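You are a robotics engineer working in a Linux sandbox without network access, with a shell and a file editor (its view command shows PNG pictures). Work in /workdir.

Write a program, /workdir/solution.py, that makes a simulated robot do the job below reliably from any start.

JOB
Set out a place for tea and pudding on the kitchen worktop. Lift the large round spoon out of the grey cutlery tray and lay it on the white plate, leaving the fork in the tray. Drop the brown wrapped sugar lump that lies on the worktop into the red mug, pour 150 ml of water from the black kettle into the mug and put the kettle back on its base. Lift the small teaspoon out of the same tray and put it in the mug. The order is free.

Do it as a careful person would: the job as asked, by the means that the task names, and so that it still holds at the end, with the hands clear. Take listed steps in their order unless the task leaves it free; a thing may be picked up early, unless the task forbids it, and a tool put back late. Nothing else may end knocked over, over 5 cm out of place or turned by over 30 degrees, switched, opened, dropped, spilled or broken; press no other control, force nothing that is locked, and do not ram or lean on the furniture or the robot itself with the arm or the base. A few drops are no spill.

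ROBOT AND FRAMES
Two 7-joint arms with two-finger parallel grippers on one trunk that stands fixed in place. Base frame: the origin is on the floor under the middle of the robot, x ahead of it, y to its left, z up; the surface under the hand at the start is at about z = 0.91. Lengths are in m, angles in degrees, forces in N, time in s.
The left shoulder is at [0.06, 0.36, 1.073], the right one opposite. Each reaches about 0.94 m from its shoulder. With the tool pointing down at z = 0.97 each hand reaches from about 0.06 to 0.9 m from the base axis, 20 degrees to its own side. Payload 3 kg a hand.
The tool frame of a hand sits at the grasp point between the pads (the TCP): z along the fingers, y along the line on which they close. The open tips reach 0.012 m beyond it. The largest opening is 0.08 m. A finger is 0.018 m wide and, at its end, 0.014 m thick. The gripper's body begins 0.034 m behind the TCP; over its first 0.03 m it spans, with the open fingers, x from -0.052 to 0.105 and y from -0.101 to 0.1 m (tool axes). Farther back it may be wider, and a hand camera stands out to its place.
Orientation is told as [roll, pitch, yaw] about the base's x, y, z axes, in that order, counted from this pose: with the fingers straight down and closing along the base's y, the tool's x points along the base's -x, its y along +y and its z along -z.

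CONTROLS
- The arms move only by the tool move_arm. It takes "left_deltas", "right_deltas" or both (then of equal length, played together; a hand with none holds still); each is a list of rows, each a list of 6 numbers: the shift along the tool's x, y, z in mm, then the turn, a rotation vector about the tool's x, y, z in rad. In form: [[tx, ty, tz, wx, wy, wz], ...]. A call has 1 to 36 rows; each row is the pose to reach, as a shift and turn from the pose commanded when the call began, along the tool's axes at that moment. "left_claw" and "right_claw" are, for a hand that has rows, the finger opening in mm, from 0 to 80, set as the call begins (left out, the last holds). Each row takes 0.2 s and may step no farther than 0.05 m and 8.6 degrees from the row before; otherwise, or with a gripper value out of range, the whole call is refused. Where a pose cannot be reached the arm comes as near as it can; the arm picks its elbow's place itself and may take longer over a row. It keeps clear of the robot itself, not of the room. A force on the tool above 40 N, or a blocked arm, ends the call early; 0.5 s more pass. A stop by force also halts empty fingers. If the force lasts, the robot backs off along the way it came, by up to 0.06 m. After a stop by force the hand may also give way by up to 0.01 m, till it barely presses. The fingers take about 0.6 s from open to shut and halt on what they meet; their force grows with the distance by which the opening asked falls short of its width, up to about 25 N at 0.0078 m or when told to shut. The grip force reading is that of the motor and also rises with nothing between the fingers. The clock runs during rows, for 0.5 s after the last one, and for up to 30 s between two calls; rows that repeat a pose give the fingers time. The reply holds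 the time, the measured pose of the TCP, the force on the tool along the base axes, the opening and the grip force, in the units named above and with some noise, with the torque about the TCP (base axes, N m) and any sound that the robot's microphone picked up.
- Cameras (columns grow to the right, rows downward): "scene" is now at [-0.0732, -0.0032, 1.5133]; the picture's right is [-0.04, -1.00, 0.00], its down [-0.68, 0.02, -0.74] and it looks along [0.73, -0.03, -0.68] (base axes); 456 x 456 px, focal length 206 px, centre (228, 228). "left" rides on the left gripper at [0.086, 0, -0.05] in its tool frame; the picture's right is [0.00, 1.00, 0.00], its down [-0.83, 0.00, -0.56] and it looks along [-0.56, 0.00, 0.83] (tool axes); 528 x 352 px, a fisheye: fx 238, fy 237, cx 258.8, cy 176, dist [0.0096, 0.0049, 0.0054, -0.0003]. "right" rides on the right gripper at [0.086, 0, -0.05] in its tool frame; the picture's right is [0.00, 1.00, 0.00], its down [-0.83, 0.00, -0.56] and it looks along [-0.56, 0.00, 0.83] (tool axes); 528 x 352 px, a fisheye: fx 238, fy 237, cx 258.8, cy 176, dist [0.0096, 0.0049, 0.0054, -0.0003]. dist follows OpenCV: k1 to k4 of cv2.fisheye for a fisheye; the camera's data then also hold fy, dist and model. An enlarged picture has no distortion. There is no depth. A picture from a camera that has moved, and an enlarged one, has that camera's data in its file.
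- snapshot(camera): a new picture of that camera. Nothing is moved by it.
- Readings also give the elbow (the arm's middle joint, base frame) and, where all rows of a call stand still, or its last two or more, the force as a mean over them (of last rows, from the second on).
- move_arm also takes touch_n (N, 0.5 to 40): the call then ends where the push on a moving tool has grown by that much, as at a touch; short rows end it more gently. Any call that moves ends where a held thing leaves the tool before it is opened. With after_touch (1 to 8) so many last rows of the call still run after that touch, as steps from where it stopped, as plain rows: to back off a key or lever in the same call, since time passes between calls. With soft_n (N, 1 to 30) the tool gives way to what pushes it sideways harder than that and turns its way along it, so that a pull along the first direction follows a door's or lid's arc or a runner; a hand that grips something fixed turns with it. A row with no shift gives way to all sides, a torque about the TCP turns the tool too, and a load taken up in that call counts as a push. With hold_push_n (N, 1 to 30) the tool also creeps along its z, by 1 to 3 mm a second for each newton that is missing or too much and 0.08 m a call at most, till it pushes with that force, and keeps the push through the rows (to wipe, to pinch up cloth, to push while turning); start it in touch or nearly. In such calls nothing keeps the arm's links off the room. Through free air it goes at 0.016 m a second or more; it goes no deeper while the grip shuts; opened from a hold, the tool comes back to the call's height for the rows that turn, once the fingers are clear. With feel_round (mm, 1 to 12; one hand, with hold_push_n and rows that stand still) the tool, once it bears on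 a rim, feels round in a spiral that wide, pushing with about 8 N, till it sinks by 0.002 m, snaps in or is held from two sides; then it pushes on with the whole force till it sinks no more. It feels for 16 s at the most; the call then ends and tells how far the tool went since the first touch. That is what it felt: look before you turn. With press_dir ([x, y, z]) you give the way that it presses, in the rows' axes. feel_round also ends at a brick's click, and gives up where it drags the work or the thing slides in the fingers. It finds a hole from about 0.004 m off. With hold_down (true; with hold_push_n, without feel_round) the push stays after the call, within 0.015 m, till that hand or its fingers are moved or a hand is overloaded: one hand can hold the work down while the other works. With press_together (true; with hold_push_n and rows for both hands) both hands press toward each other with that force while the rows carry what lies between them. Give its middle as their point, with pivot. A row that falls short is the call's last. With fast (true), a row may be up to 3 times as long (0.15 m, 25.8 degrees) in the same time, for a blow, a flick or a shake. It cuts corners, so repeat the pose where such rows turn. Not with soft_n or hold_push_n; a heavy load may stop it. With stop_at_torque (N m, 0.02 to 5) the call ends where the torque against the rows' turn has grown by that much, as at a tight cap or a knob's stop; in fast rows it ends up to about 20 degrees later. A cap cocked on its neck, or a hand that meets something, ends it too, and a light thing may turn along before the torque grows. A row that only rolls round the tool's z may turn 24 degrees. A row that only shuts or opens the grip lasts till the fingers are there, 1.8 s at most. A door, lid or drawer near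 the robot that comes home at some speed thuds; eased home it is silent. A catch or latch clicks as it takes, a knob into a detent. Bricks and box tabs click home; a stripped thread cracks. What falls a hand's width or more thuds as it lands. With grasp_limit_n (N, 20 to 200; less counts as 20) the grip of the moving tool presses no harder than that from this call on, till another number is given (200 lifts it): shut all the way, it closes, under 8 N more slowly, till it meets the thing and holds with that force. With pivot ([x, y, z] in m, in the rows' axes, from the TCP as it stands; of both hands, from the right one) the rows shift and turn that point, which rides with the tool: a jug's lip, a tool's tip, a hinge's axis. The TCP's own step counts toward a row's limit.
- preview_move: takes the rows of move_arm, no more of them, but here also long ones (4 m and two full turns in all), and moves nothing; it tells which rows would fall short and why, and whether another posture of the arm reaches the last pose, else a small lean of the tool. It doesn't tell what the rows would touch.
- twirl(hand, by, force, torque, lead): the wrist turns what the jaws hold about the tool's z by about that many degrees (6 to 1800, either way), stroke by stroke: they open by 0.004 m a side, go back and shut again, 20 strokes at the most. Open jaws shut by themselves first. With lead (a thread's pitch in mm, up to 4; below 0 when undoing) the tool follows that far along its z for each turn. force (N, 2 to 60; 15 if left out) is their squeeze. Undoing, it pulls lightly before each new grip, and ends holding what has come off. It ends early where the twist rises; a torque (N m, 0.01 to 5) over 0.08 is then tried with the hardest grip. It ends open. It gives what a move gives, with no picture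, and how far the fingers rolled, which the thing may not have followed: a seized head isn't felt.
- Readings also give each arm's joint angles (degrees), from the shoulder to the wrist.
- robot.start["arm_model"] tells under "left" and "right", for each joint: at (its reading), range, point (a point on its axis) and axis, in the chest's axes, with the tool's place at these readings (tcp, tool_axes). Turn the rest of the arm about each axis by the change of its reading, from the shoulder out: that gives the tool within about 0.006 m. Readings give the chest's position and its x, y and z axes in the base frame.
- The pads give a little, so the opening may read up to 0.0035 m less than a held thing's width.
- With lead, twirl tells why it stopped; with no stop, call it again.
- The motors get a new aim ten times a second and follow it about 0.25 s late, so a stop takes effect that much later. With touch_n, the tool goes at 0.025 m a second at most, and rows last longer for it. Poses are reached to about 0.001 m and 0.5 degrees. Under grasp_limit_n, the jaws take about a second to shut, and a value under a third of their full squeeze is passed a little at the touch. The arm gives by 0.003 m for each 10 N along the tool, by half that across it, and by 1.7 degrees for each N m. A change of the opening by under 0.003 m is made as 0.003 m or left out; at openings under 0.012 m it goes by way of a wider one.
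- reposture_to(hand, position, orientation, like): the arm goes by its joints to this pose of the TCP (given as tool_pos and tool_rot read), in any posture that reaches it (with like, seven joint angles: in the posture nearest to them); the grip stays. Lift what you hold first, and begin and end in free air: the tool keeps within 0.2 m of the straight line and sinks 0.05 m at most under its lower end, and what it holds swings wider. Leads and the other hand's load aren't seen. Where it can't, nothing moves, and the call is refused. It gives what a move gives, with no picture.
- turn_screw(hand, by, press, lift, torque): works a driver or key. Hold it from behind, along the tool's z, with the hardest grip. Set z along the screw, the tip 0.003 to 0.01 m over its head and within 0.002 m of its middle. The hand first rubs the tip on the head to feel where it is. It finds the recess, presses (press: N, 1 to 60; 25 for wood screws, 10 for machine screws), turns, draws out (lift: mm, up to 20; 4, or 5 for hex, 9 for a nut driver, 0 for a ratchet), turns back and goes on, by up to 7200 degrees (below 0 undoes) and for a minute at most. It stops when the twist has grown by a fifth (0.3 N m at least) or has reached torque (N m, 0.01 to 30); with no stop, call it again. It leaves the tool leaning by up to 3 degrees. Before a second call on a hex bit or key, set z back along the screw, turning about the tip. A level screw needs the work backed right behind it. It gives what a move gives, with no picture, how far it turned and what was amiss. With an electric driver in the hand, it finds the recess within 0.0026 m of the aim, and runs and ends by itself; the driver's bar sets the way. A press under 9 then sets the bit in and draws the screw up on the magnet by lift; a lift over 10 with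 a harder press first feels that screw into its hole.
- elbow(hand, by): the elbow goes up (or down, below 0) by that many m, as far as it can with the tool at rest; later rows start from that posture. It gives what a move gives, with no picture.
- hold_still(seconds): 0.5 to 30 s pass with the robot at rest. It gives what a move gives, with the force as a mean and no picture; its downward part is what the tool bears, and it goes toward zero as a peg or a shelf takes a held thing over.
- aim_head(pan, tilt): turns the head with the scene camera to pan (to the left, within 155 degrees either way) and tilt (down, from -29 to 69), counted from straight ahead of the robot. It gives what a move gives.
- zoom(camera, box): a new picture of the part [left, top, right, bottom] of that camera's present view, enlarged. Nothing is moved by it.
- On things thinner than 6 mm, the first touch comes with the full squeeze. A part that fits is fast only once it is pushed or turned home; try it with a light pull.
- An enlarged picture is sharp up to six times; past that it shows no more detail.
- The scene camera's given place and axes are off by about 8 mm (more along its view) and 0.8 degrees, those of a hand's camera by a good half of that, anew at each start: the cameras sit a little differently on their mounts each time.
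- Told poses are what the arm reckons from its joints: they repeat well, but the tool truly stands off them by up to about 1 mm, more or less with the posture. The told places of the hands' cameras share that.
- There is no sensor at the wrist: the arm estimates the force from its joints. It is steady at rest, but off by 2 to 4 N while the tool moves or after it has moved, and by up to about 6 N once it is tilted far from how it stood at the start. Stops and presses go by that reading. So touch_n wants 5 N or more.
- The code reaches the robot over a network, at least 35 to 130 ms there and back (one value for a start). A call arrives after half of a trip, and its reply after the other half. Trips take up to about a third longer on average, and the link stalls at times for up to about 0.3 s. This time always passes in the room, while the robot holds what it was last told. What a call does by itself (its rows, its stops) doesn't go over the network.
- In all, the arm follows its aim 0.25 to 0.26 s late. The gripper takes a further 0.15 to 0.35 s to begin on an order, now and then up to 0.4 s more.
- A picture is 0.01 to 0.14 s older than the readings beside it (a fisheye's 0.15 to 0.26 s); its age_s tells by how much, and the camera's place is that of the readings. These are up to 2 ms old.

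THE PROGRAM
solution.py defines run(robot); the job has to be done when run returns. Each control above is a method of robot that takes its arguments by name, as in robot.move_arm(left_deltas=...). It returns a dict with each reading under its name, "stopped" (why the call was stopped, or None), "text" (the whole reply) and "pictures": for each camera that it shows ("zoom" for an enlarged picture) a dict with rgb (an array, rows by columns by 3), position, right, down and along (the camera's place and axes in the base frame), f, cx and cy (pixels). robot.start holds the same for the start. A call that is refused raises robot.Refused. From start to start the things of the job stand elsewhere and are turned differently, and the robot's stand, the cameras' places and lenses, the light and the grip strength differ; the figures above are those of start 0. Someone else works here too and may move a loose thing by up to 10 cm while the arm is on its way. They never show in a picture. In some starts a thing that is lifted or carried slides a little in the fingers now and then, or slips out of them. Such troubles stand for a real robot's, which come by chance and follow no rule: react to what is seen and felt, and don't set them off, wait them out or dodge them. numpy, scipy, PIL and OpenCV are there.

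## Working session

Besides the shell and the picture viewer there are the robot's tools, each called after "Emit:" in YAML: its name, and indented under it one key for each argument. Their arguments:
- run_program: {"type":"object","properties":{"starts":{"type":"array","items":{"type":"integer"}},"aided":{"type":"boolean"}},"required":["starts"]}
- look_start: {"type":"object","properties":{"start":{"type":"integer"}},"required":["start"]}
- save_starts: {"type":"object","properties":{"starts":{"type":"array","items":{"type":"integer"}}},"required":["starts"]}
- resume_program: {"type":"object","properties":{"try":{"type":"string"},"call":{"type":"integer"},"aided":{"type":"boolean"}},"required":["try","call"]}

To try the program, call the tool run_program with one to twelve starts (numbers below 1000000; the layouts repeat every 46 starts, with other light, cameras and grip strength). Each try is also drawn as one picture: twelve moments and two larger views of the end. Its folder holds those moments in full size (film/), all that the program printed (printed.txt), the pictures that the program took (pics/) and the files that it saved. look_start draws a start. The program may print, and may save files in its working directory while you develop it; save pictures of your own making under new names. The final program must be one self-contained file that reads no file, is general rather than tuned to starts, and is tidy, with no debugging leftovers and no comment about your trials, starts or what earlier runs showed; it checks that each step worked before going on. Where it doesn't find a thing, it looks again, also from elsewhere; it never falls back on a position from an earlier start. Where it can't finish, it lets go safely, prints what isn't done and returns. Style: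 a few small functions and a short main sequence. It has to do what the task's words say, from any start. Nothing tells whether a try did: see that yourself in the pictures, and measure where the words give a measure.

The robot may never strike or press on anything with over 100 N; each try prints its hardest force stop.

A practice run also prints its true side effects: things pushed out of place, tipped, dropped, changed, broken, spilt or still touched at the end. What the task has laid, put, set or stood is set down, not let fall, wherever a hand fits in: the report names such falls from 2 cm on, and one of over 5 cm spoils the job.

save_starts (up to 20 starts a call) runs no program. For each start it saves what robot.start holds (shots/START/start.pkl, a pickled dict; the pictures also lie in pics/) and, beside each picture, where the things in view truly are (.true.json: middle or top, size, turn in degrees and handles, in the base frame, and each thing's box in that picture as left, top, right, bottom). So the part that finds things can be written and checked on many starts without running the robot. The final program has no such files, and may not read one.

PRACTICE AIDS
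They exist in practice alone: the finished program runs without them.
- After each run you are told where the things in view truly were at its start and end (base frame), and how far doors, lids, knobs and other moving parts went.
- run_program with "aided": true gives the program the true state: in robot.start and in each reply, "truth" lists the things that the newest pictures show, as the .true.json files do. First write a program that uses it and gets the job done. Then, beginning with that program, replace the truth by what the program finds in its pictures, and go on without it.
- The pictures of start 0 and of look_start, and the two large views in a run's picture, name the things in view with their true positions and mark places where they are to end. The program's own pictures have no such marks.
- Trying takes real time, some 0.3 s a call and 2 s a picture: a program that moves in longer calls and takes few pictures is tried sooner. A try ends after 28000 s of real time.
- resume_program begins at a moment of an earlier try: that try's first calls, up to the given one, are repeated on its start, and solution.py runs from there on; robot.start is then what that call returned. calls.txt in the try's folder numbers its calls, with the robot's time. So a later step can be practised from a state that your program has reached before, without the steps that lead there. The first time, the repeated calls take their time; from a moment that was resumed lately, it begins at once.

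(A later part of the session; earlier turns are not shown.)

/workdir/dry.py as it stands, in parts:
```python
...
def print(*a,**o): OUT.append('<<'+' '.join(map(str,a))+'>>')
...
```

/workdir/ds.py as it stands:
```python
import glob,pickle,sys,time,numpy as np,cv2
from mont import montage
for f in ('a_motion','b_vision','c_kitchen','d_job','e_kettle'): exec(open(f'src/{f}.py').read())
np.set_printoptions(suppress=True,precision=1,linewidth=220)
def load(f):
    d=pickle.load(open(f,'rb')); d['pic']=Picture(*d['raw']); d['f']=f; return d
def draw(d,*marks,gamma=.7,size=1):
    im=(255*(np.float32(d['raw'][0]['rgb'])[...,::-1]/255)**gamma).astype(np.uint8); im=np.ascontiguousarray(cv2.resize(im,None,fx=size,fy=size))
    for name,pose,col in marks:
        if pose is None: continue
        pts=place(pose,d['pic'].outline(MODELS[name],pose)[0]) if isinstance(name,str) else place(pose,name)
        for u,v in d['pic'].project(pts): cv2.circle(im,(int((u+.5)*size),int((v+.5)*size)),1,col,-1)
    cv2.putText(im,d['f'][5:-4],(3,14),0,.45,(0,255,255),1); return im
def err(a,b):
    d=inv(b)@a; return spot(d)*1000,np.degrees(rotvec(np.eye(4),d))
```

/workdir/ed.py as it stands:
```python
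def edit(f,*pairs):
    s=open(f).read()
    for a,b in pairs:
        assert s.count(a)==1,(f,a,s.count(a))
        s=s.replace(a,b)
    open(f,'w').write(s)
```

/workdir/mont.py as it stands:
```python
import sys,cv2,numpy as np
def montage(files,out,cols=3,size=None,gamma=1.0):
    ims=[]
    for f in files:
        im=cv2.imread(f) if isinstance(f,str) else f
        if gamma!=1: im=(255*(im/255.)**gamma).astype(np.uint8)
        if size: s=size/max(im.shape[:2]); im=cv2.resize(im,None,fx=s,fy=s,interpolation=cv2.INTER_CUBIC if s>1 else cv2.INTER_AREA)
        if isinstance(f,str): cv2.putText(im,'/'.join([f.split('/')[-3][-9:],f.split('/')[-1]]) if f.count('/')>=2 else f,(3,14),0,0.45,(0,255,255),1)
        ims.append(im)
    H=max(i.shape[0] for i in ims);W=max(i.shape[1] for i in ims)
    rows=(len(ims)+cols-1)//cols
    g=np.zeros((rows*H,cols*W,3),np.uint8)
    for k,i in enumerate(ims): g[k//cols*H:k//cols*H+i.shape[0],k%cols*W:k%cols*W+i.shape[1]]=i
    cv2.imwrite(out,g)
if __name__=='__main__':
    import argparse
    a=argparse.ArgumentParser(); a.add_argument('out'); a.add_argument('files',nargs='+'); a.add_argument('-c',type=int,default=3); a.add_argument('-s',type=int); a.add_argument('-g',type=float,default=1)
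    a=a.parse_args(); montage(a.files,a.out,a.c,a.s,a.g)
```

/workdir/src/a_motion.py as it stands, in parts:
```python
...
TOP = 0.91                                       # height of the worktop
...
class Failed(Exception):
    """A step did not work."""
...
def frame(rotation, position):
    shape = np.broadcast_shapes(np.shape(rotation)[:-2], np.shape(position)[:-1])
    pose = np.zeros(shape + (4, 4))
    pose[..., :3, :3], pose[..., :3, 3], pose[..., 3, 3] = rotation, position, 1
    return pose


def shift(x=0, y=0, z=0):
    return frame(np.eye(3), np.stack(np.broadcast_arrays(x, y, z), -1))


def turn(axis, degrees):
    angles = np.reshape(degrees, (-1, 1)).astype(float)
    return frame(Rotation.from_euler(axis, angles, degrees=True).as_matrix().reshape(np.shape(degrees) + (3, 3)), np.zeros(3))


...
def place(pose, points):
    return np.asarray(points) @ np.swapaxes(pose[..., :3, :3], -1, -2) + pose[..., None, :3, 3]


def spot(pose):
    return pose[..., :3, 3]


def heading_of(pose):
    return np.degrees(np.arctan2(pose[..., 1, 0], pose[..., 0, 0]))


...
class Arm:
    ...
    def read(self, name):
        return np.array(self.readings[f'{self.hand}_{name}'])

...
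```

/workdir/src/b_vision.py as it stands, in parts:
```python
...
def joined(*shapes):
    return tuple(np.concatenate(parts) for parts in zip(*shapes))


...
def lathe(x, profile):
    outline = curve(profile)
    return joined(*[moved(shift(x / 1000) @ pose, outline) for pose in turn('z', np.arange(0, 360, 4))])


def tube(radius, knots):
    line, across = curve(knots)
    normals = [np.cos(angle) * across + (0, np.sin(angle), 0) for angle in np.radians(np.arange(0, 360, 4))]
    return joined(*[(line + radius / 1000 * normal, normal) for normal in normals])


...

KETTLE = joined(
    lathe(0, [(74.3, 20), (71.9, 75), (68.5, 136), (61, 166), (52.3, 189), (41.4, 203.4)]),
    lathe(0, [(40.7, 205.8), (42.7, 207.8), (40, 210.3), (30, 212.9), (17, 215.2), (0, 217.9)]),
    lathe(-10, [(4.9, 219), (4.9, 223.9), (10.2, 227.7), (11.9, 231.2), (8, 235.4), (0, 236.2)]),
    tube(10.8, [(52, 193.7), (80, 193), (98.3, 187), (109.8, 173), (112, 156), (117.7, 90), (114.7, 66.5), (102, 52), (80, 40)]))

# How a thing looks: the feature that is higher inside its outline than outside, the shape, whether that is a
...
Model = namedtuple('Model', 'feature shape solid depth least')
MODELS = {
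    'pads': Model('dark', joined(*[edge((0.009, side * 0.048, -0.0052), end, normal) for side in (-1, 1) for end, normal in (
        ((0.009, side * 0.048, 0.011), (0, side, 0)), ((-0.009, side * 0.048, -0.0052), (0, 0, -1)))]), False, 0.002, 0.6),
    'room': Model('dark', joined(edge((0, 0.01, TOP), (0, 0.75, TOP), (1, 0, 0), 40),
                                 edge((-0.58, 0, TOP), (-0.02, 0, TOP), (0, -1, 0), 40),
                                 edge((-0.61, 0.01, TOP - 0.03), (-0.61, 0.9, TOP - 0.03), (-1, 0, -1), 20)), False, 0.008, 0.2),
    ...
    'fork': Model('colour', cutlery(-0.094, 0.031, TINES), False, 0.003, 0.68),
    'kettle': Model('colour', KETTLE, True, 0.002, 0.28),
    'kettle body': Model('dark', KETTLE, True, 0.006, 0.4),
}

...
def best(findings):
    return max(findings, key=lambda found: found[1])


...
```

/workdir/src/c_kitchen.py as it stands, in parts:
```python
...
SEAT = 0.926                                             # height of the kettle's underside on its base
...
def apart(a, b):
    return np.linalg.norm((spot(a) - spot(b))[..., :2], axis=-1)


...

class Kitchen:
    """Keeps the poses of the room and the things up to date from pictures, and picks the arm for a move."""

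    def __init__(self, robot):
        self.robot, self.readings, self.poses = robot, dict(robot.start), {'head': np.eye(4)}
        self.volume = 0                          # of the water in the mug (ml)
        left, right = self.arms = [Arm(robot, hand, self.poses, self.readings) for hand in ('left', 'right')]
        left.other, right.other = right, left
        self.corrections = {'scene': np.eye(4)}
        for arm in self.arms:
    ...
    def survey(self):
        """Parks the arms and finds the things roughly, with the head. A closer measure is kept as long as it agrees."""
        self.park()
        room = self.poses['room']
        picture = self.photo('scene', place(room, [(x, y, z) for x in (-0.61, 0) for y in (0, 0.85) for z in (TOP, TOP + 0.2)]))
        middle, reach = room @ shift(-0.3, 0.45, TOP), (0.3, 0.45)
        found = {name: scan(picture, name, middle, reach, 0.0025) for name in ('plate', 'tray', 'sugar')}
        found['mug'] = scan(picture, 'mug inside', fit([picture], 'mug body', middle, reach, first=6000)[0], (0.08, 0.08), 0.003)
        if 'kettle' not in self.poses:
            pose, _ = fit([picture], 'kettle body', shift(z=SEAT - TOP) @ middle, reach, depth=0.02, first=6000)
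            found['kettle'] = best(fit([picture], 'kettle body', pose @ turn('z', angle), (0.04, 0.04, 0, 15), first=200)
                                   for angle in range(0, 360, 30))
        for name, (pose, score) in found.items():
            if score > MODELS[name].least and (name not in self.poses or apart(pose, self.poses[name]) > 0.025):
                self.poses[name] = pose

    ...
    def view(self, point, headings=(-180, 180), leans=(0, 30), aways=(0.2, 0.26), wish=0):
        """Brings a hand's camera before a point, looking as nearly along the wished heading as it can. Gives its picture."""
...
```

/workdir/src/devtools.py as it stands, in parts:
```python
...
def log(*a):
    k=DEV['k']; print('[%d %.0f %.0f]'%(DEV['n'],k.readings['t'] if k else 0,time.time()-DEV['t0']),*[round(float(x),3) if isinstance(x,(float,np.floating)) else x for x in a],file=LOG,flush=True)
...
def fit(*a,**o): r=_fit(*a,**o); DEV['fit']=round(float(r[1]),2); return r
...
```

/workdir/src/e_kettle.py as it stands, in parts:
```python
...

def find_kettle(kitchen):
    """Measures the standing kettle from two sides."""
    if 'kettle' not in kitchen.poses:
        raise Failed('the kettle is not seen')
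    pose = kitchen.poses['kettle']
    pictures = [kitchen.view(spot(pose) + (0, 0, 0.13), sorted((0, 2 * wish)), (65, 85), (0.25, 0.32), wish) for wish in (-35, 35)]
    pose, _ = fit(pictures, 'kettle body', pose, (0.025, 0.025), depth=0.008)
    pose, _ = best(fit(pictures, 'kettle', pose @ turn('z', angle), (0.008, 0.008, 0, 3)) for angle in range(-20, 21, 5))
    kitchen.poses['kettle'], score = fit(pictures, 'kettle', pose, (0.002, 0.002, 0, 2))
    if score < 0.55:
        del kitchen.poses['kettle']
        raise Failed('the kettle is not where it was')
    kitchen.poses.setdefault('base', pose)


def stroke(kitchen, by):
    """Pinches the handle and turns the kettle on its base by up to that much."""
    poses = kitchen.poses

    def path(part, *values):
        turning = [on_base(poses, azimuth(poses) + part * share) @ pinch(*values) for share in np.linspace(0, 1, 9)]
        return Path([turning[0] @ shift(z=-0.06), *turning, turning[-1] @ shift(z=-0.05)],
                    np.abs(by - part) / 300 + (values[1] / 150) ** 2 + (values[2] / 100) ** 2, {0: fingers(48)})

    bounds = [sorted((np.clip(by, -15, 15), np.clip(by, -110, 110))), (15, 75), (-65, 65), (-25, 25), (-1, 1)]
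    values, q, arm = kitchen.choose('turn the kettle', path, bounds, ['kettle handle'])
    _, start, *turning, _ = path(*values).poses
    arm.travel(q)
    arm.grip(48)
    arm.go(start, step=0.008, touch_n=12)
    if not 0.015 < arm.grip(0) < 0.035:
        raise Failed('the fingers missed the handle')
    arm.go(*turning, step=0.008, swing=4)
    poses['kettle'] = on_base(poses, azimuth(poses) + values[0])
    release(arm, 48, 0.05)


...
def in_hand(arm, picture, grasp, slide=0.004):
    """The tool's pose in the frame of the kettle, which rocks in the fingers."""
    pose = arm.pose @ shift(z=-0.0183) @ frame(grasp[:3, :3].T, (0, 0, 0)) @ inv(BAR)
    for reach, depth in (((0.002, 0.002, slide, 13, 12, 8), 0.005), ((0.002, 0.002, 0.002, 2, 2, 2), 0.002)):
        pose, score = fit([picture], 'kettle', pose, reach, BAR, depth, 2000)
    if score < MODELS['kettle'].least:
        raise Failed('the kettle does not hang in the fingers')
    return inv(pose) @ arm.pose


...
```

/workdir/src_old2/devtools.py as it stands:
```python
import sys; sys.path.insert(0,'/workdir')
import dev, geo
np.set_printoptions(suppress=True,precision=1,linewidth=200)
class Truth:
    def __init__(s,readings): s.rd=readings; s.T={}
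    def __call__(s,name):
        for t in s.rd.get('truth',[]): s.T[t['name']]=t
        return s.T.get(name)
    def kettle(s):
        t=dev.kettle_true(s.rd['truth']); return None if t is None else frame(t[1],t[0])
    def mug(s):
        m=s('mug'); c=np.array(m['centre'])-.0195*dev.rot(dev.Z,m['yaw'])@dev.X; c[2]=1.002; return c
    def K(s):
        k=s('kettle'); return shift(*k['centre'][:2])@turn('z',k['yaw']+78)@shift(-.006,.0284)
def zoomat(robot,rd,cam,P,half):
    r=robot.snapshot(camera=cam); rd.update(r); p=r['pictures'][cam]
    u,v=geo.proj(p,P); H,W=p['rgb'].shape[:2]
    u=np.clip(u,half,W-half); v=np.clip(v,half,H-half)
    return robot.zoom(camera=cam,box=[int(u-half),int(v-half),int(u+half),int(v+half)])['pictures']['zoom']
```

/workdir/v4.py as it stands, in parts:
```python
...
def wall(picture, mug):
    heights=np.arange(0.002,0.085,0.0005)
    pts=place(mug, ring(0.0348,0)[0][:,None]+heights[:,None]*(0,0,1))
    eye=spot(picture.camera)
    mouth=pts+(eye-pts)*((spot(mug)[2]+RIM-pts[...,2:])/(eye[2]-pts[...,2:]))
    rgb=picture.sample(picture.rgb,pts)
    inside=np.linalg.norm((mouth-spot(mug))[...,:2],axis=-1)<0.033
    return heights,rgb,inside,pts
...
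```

View /workdir/mine/g1.png

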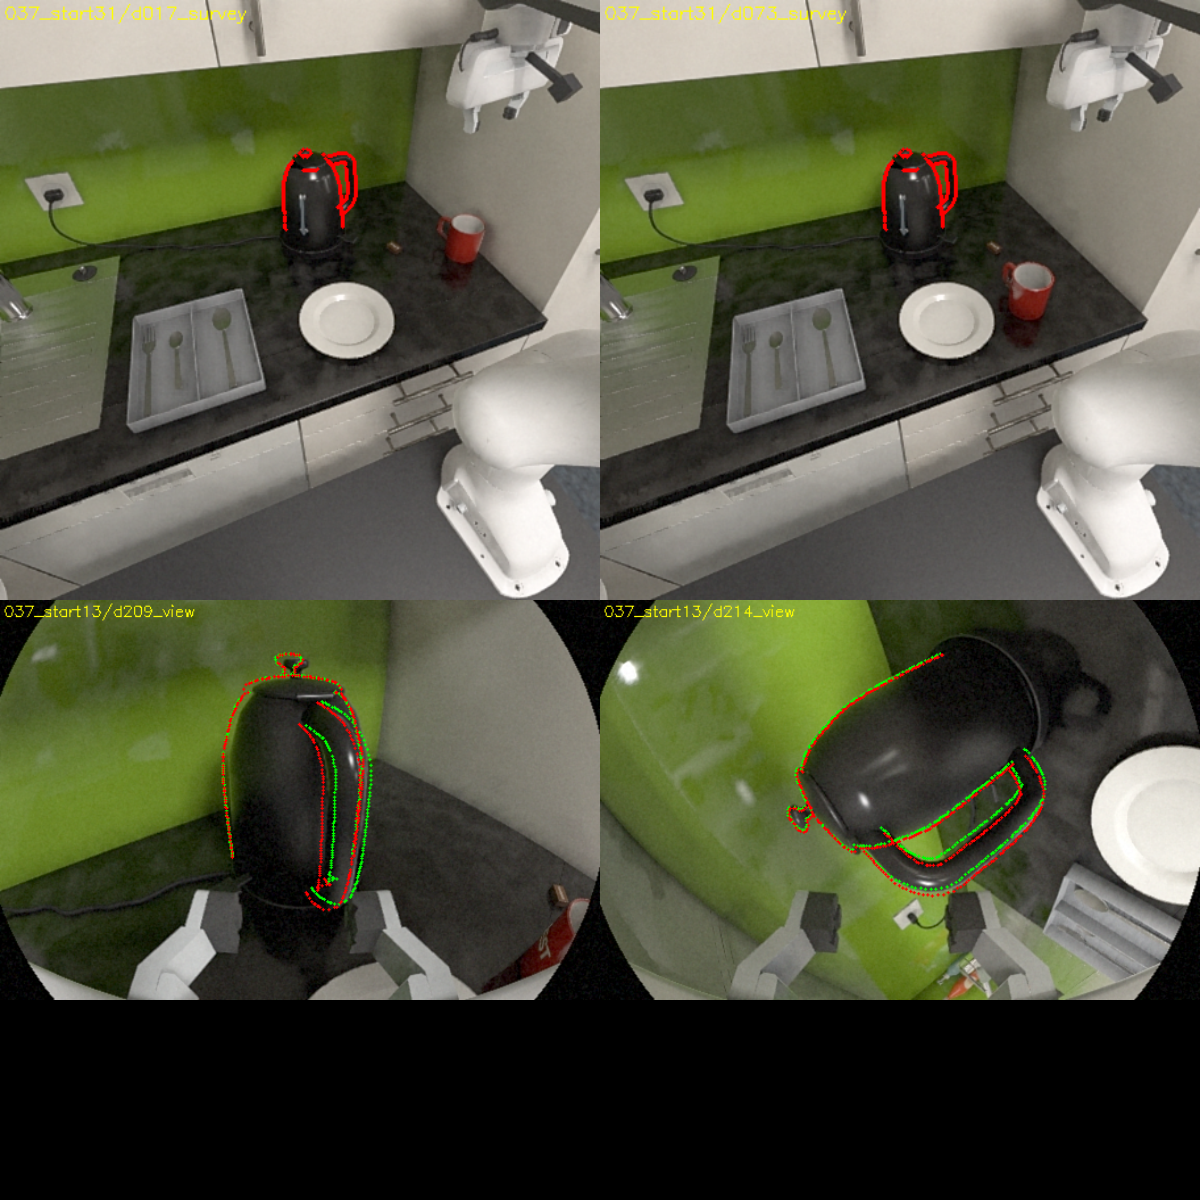

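```bash
cd /workdir; export OMP_NUM_THREADS=1 OPENBLAS_NUM_THREADS=1; cat > g6.py <<'E'
from ds import *
d=load('runs/037_start31/d073_survey.pkl'); p=d['pic']; room=d['poses']['room']; T=d['true']['kettle']
middle, reach = room @ shift(-0.3, 0.45, TOP), (0.3, 0.45)
for i in range(4):
    pose,s=fit([p], 'kettle body', shift(z=SEAT - TOP) @ middle, reach, depth=0.02, first=6000); print(err(pose,T)[0],s)
print('true',fit([p],'kettle body',frame(room[:3,:3],spot(T)),(.02,.02),depth=.02)[1],fit([p],'kettle body',T,(.02,.02),depth=.02)[1],fit([p],'kettle body',T,(.02,.02))[1])
ds_=[load(f'runs/037_start13/d{n}_view.pkl') for n in (209,214)]; pictures=[d['pic'] for d in ds_]; T=ds_[0]['true']['kettle']
print('true',fit(pictures,'kettle',T,(.004,.004,0,2))[1],[fit([p],'kettle',T,(.004,.004,0,2))[1] for p in pictures])
for i in range(3):
    pose=ds_[0]['poses']['kettle']
    pose, a = fit(pictures, 'kettle body', pose, (0.025, 0.025), depth=0.008); print(*err(pose,T),a)
    pose, a = best(fit(pictures, 'kettle', pose @ turn('z', angle), (0.008, 0.008, 0, 3)) for angle in range(-20, 21, 5)); print(*err(pose,T),a)
    pose, a = fit(pictures, 'kettle', pose, (0.002, 0.002, 0, 2)); print(*err(pose,T),a)
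E
python3 -W ignore g6.py; grep -h "\] kettle 0" runs/0[23]*/log.txt | awk '{print $5}' | sort | uniq -c | tr '\n' ' '
```

```text
[-275.2 -371.4   -0. ] 0.31897586584091187
[-275.6 -371.3   -0. ] 0.3189007639884949
[-275.2 -371.4   -0. ] 0.3189743161201477
[-275.2 -371.4   -0. ] 0.31898313760757446
true 0.3159806430339813 0.34396445751190186 0.5181873440742493
true 0.6356803178787231 [np.float64(0.6283913850784302), np.float64(0.6823723912239075)]
[-13.6 -11.8   0. ] [0.  0.  4.8] 0.35042768716812134
[-5.  -6.3  0. ] [ 0.  0. -6.] 0.5431654453277588
[-4.3 -6.3  0. ] [ 0.   0.  -6.1] 0.5359671115875244
[-13.6 -11.8   0. ] [0.  0.  4.8] 0.3504268527030945
[-5.  -6.3  0. ] [ 0.  0. -6.] 0.5431298613548279
[-4.3 -6.2  0. ] [ 0.   0.  -6.1] 0.5362591743469238
[-13.6 -11.8   0. ] [0.  0.  4.8] 0.35041406750679016
[-5.  -6.2  0. ] [ 0.  0. -6.] 0.5427643060684204
[-4.2 -6.2  0. ] [ 0.   0.  -6.1] 0.5367918610572815
      1 0.6       1 0.61       3 0.62       1 0.63       2 0.64       9 0.65       9 0.66       5 0.67       4 0.68       2 0.69       1 0.71       4 err 
```

```bash
cd /workdir; export OMP_NUM_THREADS=1 OPENBLAS_NUM_THREADS=1; cat > g7.py <<'E'
from ds import *
BODY=joined(lathe(0, [(74.3, 20), (71.9, 75), (68.5, 136), (61, 166), (52.3, 189), (41.4, 203.4)]),
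    lathe(0, [(40.7, 205.8), (42.7, 207.8), (40, 210.3), (30, 212.9), (17, 215.2), (0, 217.9)]))
MODELS['b']=Model('dark',BODY,True,.006,.4)
seen=set()
for f in sorted(glob.glob('runs/0[23]*/d*_survey.pkl')):
    d=pickle.load(open(f,'rb')); T=d['true']['kettle']
    if T is None or 'room' not in d['poses']: continue
    key=(f.split('_')[1].split('/')[0],round(heading_of(T)/30))
    if key in seen: continue
    seen.add(key); d=load(f); p=d['pic']; room=d['poses']['room']; t=time.time()
    cells=[fit([p],'b',room@shift(x,y,SEAT),(.12,.11),depth=.012,first=300) for x in (-.45,-.21) for y in (.15,.35,.55,.75)]
    cells=[fit([p],'b',c[0],(.02,.02),first=100) for c in cells]
    pose,s=best(cells); rival=max(c[1] for c in cells if apart(c[0],pose)>.1)
    o=[]
    for name,depth in (('kettle body',None),('kettle',.003)):
        q,s2=best(fit([p],name,pose@turn('z',a),(.015,.015,0,15),depth=depth,first=200) for a in range(0,360,30)); e=err(q,T); o+=[e[0][:2],round(e[1][2]),'%.2f'%s2]
    print(f[5:-11],'%.2f rival %.2f'%(s,rival),err(pose,T)[0][:2],'|',*o,'%.0fs'%(time.time()-t),flush=True)
E
timeout 570 python3 -W ignore g7.py
```

```text
024_start0/d011 0.73 rival 0.42 [-0.   0.7] | [1.6 4.8] -3 0.68 [ 8.1 14.3] -5 0.86 16s
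024_start3/d012 0.71 rival 0.38 [-1.7  3.5] | [-0.7  8.5] -6 0.68 [ 4.4 17.5] -11 0.86 14s
025_start0/d365 0.48 rival 0.30 [46.3 12.6] | [46.4 12. ] 66 0.43 [42. 16.] -100 0.69 14s
025_start3/d366 0.30 rival 0.20 [-129.6 -330.6] | [-111.4 -332.3] -3 0.25 [-113.8 -331.8] -75 0.43 13s
026_start12/d011 0.63 rival 0.38 [-4.2 -9.9] | [ 0.  -0.1] -2 0.53 [4.6 3.4] -4 0.84 15s
026_start156/d010 0.70 rival 0.39 [0.3 2.7] | [ -1.  -10.6] 3 0.67 [ 6.3 12.2] -5 0.86 14s
026_start16/d016 0.70 rival 0.34 [-0.3 14.8] | [-0.4 12.2] -8 0.64 [ 5.2 15. ] -6 0.86 15s
026_start17/d009 0.60 rival 0.39 [ 7.2 -8.1] | [ 8.  -7.8] 1 0.60 [14.2 -7.9] 3 0.86 15s
026_start29/d009 0.69 rival 0.44 [  9.8 -20.9] | [ 10.6 -16.6] 3 0.65 [17.7 -7.3] 2 0.86 15s
026_start36/d009 0.59 rival 0.44 [ 7.7 -2.9] | [ 4.8 -6.1] 3 0.64 [10.2 -5. ] 3 0.85 15s
026_start6/d009 0.70 rival 0.39 [6.2 9.1] | [5.9 9.1] -3 0.68 [13.4 17.2] -4 0.86 16s
026_start64/d010 0.70 rival 0.42 [ 0.1 -4.6] | [ 0.6 -2.1] -2 0.68 [7.1 9.1] -4 0.87 15s
027_start3/d269 0.74 rival 0.47 [7.4 2.9] | [18.   4.7] -12 0.63 [-6.8  4.5] 47 0.78 15s
034_start2/d016 0.69 rival 0.44 [-9.1  1.1] | [-8.4  3.1] 0 0.68 [-1.5 11.8] -2 0.86 15s
034_start2/d231 0.73 rival 0.49 [ 9.8 -7.1] | [ 7.  -8.7] -26 0.60 [17.2 -2.8] -151 0.77 16s
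034_start5/d016 0.52 rival 0.38 [-1.   7.3] | [0.4 8. ] -3 0.56 [10.2 10.8] 3 0.84 15s
034_start5/d179 0.60 rival 0.42 [-10.  -11.4] | [ 0.9 -0.7] 21 0.51 [-3.  -3.3] 0 0.81 15s
036_start4/d015 0.62 rival 0.45 [ 7.  24.1] | [ 2.  14.7] -6 0.58 [ 8.8 22.3] -7 0.86 16s
036_start4/d205 0.64 rival 0.42 [-14.5 -13. ] | [-12.8 -11.9] 14 0.54 [-7.8 -4.3] -3 0.78 16s
036_start9/d017 0.57 rival 0.44 [-8.2  2.5] | [-0.4 12.8] -5 0.56 [ 7.9 14.2] -2 0.82 16s
036_start9/d223 0.60 rival 0.46 [-13.6  -6.9] | [-12.7  -7.4] -14 0.56 [-20.4  -3.7] -16 0.77 20s
037_start13/d015 0.62 rival 0.42 [1.5 1.4] | [6.7 9.7] -4 0.57 [13.8 14. ] -4 0.84 17s
037_start13/d221 0.64 rival 0.45 [-15.6   3.6] | [-0.3  3.8] -15 0.53 [-10.3   9.3] -144 0.78 17s
037_start21/d015 0.66 rival 0.38 [ 4.5 16.2] | [ 4.  14.2] -7 0.61 [10.5 19.7] -6 0.85 17s
037_start21/d242 0.60 rival 0.38 [-23.4  -7.6] | [-30.9  -8.9] 49 0.50 [-24.8  -3.9] -127 0.75 17s
037_start31/d017 0.56 rival 0.41 [ 0.9 11.9] | [ 1.8 11.4] -4 0.53 [ 8.3 16.2] -4 0.83 17s
037_start31/d117 0.55 rival 0.42 [ 2.1 12.6] | [ 2. 11.] -3 0.53 [ 9.1 15.4] -4 0.83 17s
037_start42/d016 0.62 rival 0.44 [8.9 5.2] | [ 5.9 -5.2] 3 0.56 [14.2  9.2] -3 0.85 16s
037_start42/d201 0.64 rival 0.41 [-18.6   1.4] | [-3.7  6.1] -13 0.52 [-18.2   5.3] -14 0.78 17s
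```

```bash
cd /workdir; export OMP_NUM_THREADS=1 OPENBLAS_NUM_THREADS=1; cat > g8.py <<'E'
from ds import *
import re
BODY=joined(lathe(0, [(74.3, 20), (71.9, 75), (68.5, 136), (61, 166), (52.3, 189), (41.4, 203.4)]),
    lathe(0, [(40.7, 205.8), (42.7, 207.8), (40, 210.3), (30, 212.9), (17, 215.2), (0, 217.9)]))
MODELS['b']=Model('dark',BODY,True,.006,.4); MODELS['c']=Model('colour',BODY,True,.004,.4)
pairs=[]
for lg in sorted(glob.glob('runs/03[4-9]*/log.txt')):
    run=lg[:-8]; views=sorted(glob.glob(run+'/d*_view.pkl'))
    for l in open(lg):
        m=re.match(r'\[(\d+) .*(\] kettle 0|not where it was)',l)
        if m: pairs.append([v for v in views if int(v.split('/d')[-1][:3])<=int(m[1])][-2:])
if __name__=='__main__':
  rng=np.random.default_rng(0)
  for pr in pairs[int(sys.argv[1])::2]:
    D=[load(f) for f in pr]; P=[d['pic'] for d in D]; T=D[1]['true']['kettle']; o=[]
    for name,depth in (('b',.008),('b',.004),('c',.004)):
        e=[]
        for i in range(3):
            pose=T@shift(*rng.uniform(-.022,.022,2))@turn('z',rng.uniform(-15,15))
            q,s=fit(P,name,pose,(.035,.035),depth=depth); e.append(apart(q,T)*1000)
        o.append('%s %.2f'%(np.round(e),s))
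    print(pr[1][5:-9],*o,flush=True)
E
python3 -W ignore g8.py 0 > mine/a.txt & python3 -W ignore g8.py 1; wait; cat mine/a.txt
```

```text
034_start2/d123 [4. 4. 4.] 0.46 [3. 3. 4.] 0.40 [4. 4. 4.] 0.75
034_start5/d058 [3. 4. 4.] 0.49 [3. 5. 3.] 0.40 [4. 4. 5.] 0.77
034_start5/d173 [1. 1. 1.] 0.47 [3. 1. 1.] 0.39 [4. 4. 4.] 0.73
036_start4/d086 [5. 5. 5.] 0.44 [6. 6. 4.] 0.35 [1. 2. 2.] 0.78
036_start9/d075 [4. 4. 4.] 0.46 [4. 5. 5.] 0.37 [5. 5. 5.] 0.77
036_start9/d217 [2. 2. 1.] 0.55 [2. 1. 2.] 0.48 [1. 4. 1.] 0.79
037_start13/d093 [1. 1. 1.] 0.50 [1. 1. 1.] 0.41 [2. 2. 2.] 0.77
037_start13/d231 [3. 3. 3.] 0.42 [4. 3. 3.] 0.35 [1. 1. 1.] 0.75
037_start13/d289 [8. 7. 7.] 0.44 [ 7. 10.  7.] 0.33 [5. 5. 4.] 0.75
037_start21/d116 [7. 7. 6.] 0.47 [5. 5. 6.] 0.38 [3. 3. 3.] 0.78
037_start31/d064 [2. 2. 3.] 0.47 [2. 1. 3.] 0.43 [6. 6. 7.] 0.74
037_start42/d081 [2. 2. 2.] 0.49 [2. 2. 2.] 0.42 [3. 3. 2.] 0.76
034_start2/d089 [4. 6. 3.] 0.46 [3. 5. 4.] 0.39 [1. 1. 1.] 0.76
034_start2/d225 [3. 4. 4.] 0.46 [2. 3. 2.] 0.39 [2. 1. 2.] 0.72
034_start5/d086 [4. 4. 4.] 0.47 [4. 4. 4.] 0.39 [3. 3. 3.] 0.79
036_start4/d056 [9. 9. 9.] 0.40 [7. 7. 7.] 0.34 [4. 4. 3.] 0.76
036_start4/d200 [3. 3. 3.] 0.44 [3. 3. 3.] 0.40 [1. 0. 0.] 0.77
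036_start9/d103 [2. 1. 1.] 0.58 [1. 1. 1.] 0.52 [1. 1. 1.] 0.79
037_start13/d050 [7. 7. 6.] 0.38 [7. 7. 4.] 0.28 [6. 7. 7.] 0.73
037_start13/d214 [1. 2. 1.] 0.42 [2. 2. 2.] 0.34 [6. 6. 6.] 0.74
037_start13/d247 [4. 4. 4.] 0.47 [3. 3. 3.] 0.39 [6. 6. 6.] 0.75
037_start21/d074 [4. 4. 4.] 0.44 [3. 4. 4.] 0.36 [5. 7. 5.] 0.74
037_start21/d237 [3. 3. 4.] 0.48 [3. 3. 3.] 0.42 [4. 2. 2.] 0.74
037_start42/d053 [3. 3. 2.] 0.44 [2. 2. 2.] 0.36 [5. 5. 5.] 0.77
037_start42/d196 [2. 2. 3.] 0.51 [2. 2. 2.] 0.45 [1. 2. 1.] 0.76
```

```bash
cd /workdir; export OMP_NUM_THREADS=1 OPENBLAS_NUM_THREADS=1; python3 - <<'E'
from ed import edit
edit('src/b_vision.py',
("""KETTLE = joined(
    lathe(0, [(74.3, 20), (71.9, 75), (68.5, 136), (61, 166), (52.3, 189), (41.4, 203.4)]),
    lathe(0, [(40.7, 205.8), (42.7, 207.8), (40, 210.3), (30, 212.9), (17, 215.2), (0, 217.9)]),
    lathe(-10, [(4.9, 219), (4.9, 223.9), (10.2, 227.7), (11.9, 231.2), (8, 235.4), (0, 236.2)]),
    tube(10.8, [(52, 193.7), (80, 193), (98.3, 187), (109.8, 173), (112, 156), (117.7, 90), (114.7, 66.5), (102, 52), (80, 40)]))
""","""JUG = joined(lathe(0, [(74.3, 20), (71.9, 75), (68.5, 136), (61, 166), (52.3, 189), (41.4, 203.4)]),
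             lathe(0, [(40.7, 205.8), (42.7, 207.8), (40, 210.3), (30, 212.9), (17, 215.2), (0, 217.9)]))
KNOB = lathe(-10, [(4.9, 219), (4.9, 223.9), (10.2, 227.7), (11.9, 231.2), (8, 235.4), (0, 236.2)])
HANDLE = tube(10.8, [(52, 193.7), (80, 193), (98.3, 187), (109.8, 173), (112, 156), (117.7, 90), (114.7, 66.5), (102, 52), (80, 40)])
"""),
("""    'kettle': Model('colour', KETTLE, True, 0.002, 0.28),
    'kettle body': Model('dark', KETTLE, True, 0.006, 0.4),
""","""    'kettle': Model('colour', joined(JUG, KNOB, HANDLE), True, 0.002, 0.56),
    'kettle body': Model('dark', JUG, True, 0.006, 0.3),
"""))
edit('src/c_kitchen.py',
("""class Kitchen:
""","""def locate_kettle(pictures, points):
    \"\"\"Where pictures show the standing kettle near one of the points, and how clearly.\"\"\"
    rough = [fit(pictures, 'kettle body', shift(x, y, SEAT), (0.12, 0.12), depth=0.012)[0] for x, y, _ in points]
    body, _ = best(fit(pictures, 'kettle body', pose, (0.025, 0.025), first=100) for pose in rough)
    pose, _ = best(fit(pictures, 'kettle', body @ turn('z', angle), (0.01, 0.01, 0, 5), first=100) for angle in range(0, 360, 10))
    return fit(pictures, 'kettle', pose, (0.003, 0.003, 0, 2))


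class Kitchen:
"""),
("""            pose, _ = fit([picture], 'kettle body', shift(z=SEAT - TOP) @ middle, reach, depth=0.02, first=6000)
            found['kettle'] = best(fit([picture], 'kettle body', pose @ turn('z', angle), (0.04, 0.04, 0, 15), first=200)
                                   for angle in range(0, 360, 30))
""","""            found['kettle'] = locate_kettle([picture], place(room, [(x, y, 0) for x in (-0.45, -0.21) for y in (0.15, 0.35, 0.55, 0.75)]))
"""))
s=open('src/e_kettle.py').read()
a=s.index('def find_kettle'); b=s.index('def stroke')
s=s[:a]+'''def find_kettle(kitchen):
    """Measures the standing kettle from two sides: where it was last seen, else all along the wall."""
    poses = kitchen.poses
    known = [spot(poses['kettle'])] if 'kettle' in poses else []
    for x, y, _ in [*known, *place(poses['room'], [(-0.18, y, 0) for y in (0.2, 0.4, 0.6)])]:
        pictures = [kitchen.view((x, y, SEAT + 0.13), sorted((0, 2 * wish)), (65, 85), (0.25, 0.32), wish) for wish in (-35, 35)]
        pose, score = locate_kettle(pictures, [(x, y, SEAT)])
        if score > MODELS['kettle'].least:
            poses['kettle'] = pose
            poses.setdefault('base', pose)
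            return
    raise Failed('the kettle is nowhere to be seen')


'''+s[b:]
s=s.replace("if score < MODELS['kettle'].least:\n        raise Failed('the kettle does not hang","if score < MODELS['kettle'].least / 2:\n        raise Failed('the kettle does not hang")
open('src/e_kettle.py','w').write(s)
E
cat > g9.py <<'E'
exec(open('g8.py').read().split("if __name__")[0].replace("BODY=","#").replace("    lathe(0, [(40.7","#").replace("MODELS['b']","#"))
rng=np.random.default_rng(0)
for pr in pairs[int(sys.argv[1])::2]:
    D=[load(f) for f in pr]; P=[d['pic'] for d in D]; T=D[1]['true']['kettle']; t=time.time()
    q,s=locate_kettle(P,[spot(T)+(*rng.uniform(-.07,.07,2),0)]); e=err(q,T)
    print(pr[1][5:-9],e[0][:2],e[1][2].round(1),'%.2f %.0fs'%(s,time.time()-t),flush=True)
E
python3 -W ignore g9.py 0 > mine/a.txt & python3 -W ignore g9.py 1; wait; cat mine/a.txt
```

```text
034_start2/d123 [-1.3  3.8] -0.3 0.61 46s
034_start5/d058 [-0.  -3.4] 0.2 0.68 38s
034_start5/d173 [-0.1  3.7] -0.4 0.66 39s
036_start4/d086 [-0.2  1.2] -0.6 0.66 40s
036_start9/d075 [-0.9 -2.8] 2.0 0.67 40s
036_start9/d217 [ 0.6 -0. ] -1.3 0.69 39s
037_start13/d093 [0.8 1.2] 0.8 0.68 38s
037_start13/d231 [-0.2  2.8] 0.1 0.65 39s
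037_start13/d289 [0.4 5.2] -1.0 0.66 40s
037_start21/d116 [2.5 1.8] 0.3 0.65 43s
037_start31/d064 [ 3.4 -5.3] 0.7 0.71 41s
037_start42/d081 [0.6 0.3] 0.6 0.66 39s
034_start2/d089 [0.6 0.8] -0.7 0.66 47s
034_start2/d225 [-0.9 -1.2] 1.1 0.60 40s
034_start5/d086 [-0.3  3.7] 0.4 0.71 38s
036_start4/d056 [-2.4 -2.1] 1.2 0.65 39s
036_start4/d200 [ 0.8 -0.2] 0.5 0.68 39s
036_start9/d103 [0.4 0.3] -0.2 0.68 39s
037_start13/d050 [ 0.1 -1.4] -1.3 0.64 39s
037_start13/d214 [0.8 4.8] -0.2 0.63 40s
037_start13/d247 [0.3 4.9] 0.7 0.66 40s
037_start21/d074 [-3.4 -2.6] -0.3 0.65 43s
037_start21/d237 [1.7 1.4] -0.3 0.63 43s
037_start42/d053 [-3.  -3.1] -1.0 0.67 40s
037_start42/d196 [ 1.8 -0.8] 1.5 0.66 37s
```

```bash
cd /workdir; ls; wc -l src/*; cat build.sh; cat mine/dry_c.txt | tail -20
```

```text
__pycache__
build.sh
dev.py
dry.py
ds.py
e1.py
e2.py
e3.py
e4.py
e5.py
e6.py
ed.py
flow.py
flow2.py
flow3.py
flow4.py
flow5.py
g1.py
g2.py
g3.py
g4.py
g5.py
g6.py
g7.py
g8.py
g9.py
geo.py
kin.py
layouts.py
mine
mont.py
pics
plantest.py
reach.py
rect.py
room.py
runs
shots
solution.py
src
src_old
src_old2
src_old3
src_old4
start0
study.py
study2.py
study3.py
study4.py
study5.py
study6.py
study7.py
sum.sh
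t1.py
t10.py
t2.py
t3.py
t4.py
t5.py
t6.py
t7.py
t8.py
t9.py
tst.py
v1.py
v10.py
v11.py
v12.py
v13.py
v14.py
v2.py
v3.py
v4.py
v5.py
v6.py
v7.py
v8.py
v9.py
vt.py
w1.py
w2.py
w3.py
w4.py
  372 src/a_motion.py
  193 src/b_vision.py
  141 src/c_kitchen.py
  227 src/d_job.py
  126 src/devtools.py
  248 src/e_kettle.py
   41 src/exp1.py
   24 src/exp2.py
   42 src/f_main.py
   31 src/kdev.py
   19 src/x1.py
    9 src/x2.py
   16 src/x3.py
   22 src/x4.py
   27 src/x5.py
 1538 total
#!/bin/bash
# usage: build.sh [python list of steps | final]
cd /workdir
if [ "$1" = final ]; then cat src/[a-f]_*.py > solution.py; else cat src/[a-f]_*.py src/devtools.py > solution.py; echo "$1" >> solution.py; fi
python3 -m py_compile solution.py && wc -l solution.py
45 <<no arm can handle the mug>> mug:r1.04++ pour:l1.33 turn:l1.14++ lift:l1.36 <<no arm can carry the kettle on>> pour:l1.43 turn:l1.56 lift:l1.43 sugar:l1.15++ teaspoon:l1.21++ mug:l0.32++ {'release': (0.004, 0.058)} | yaw 4 legs 116 4722 worst 0.023 245s route 1 max 0.1
```

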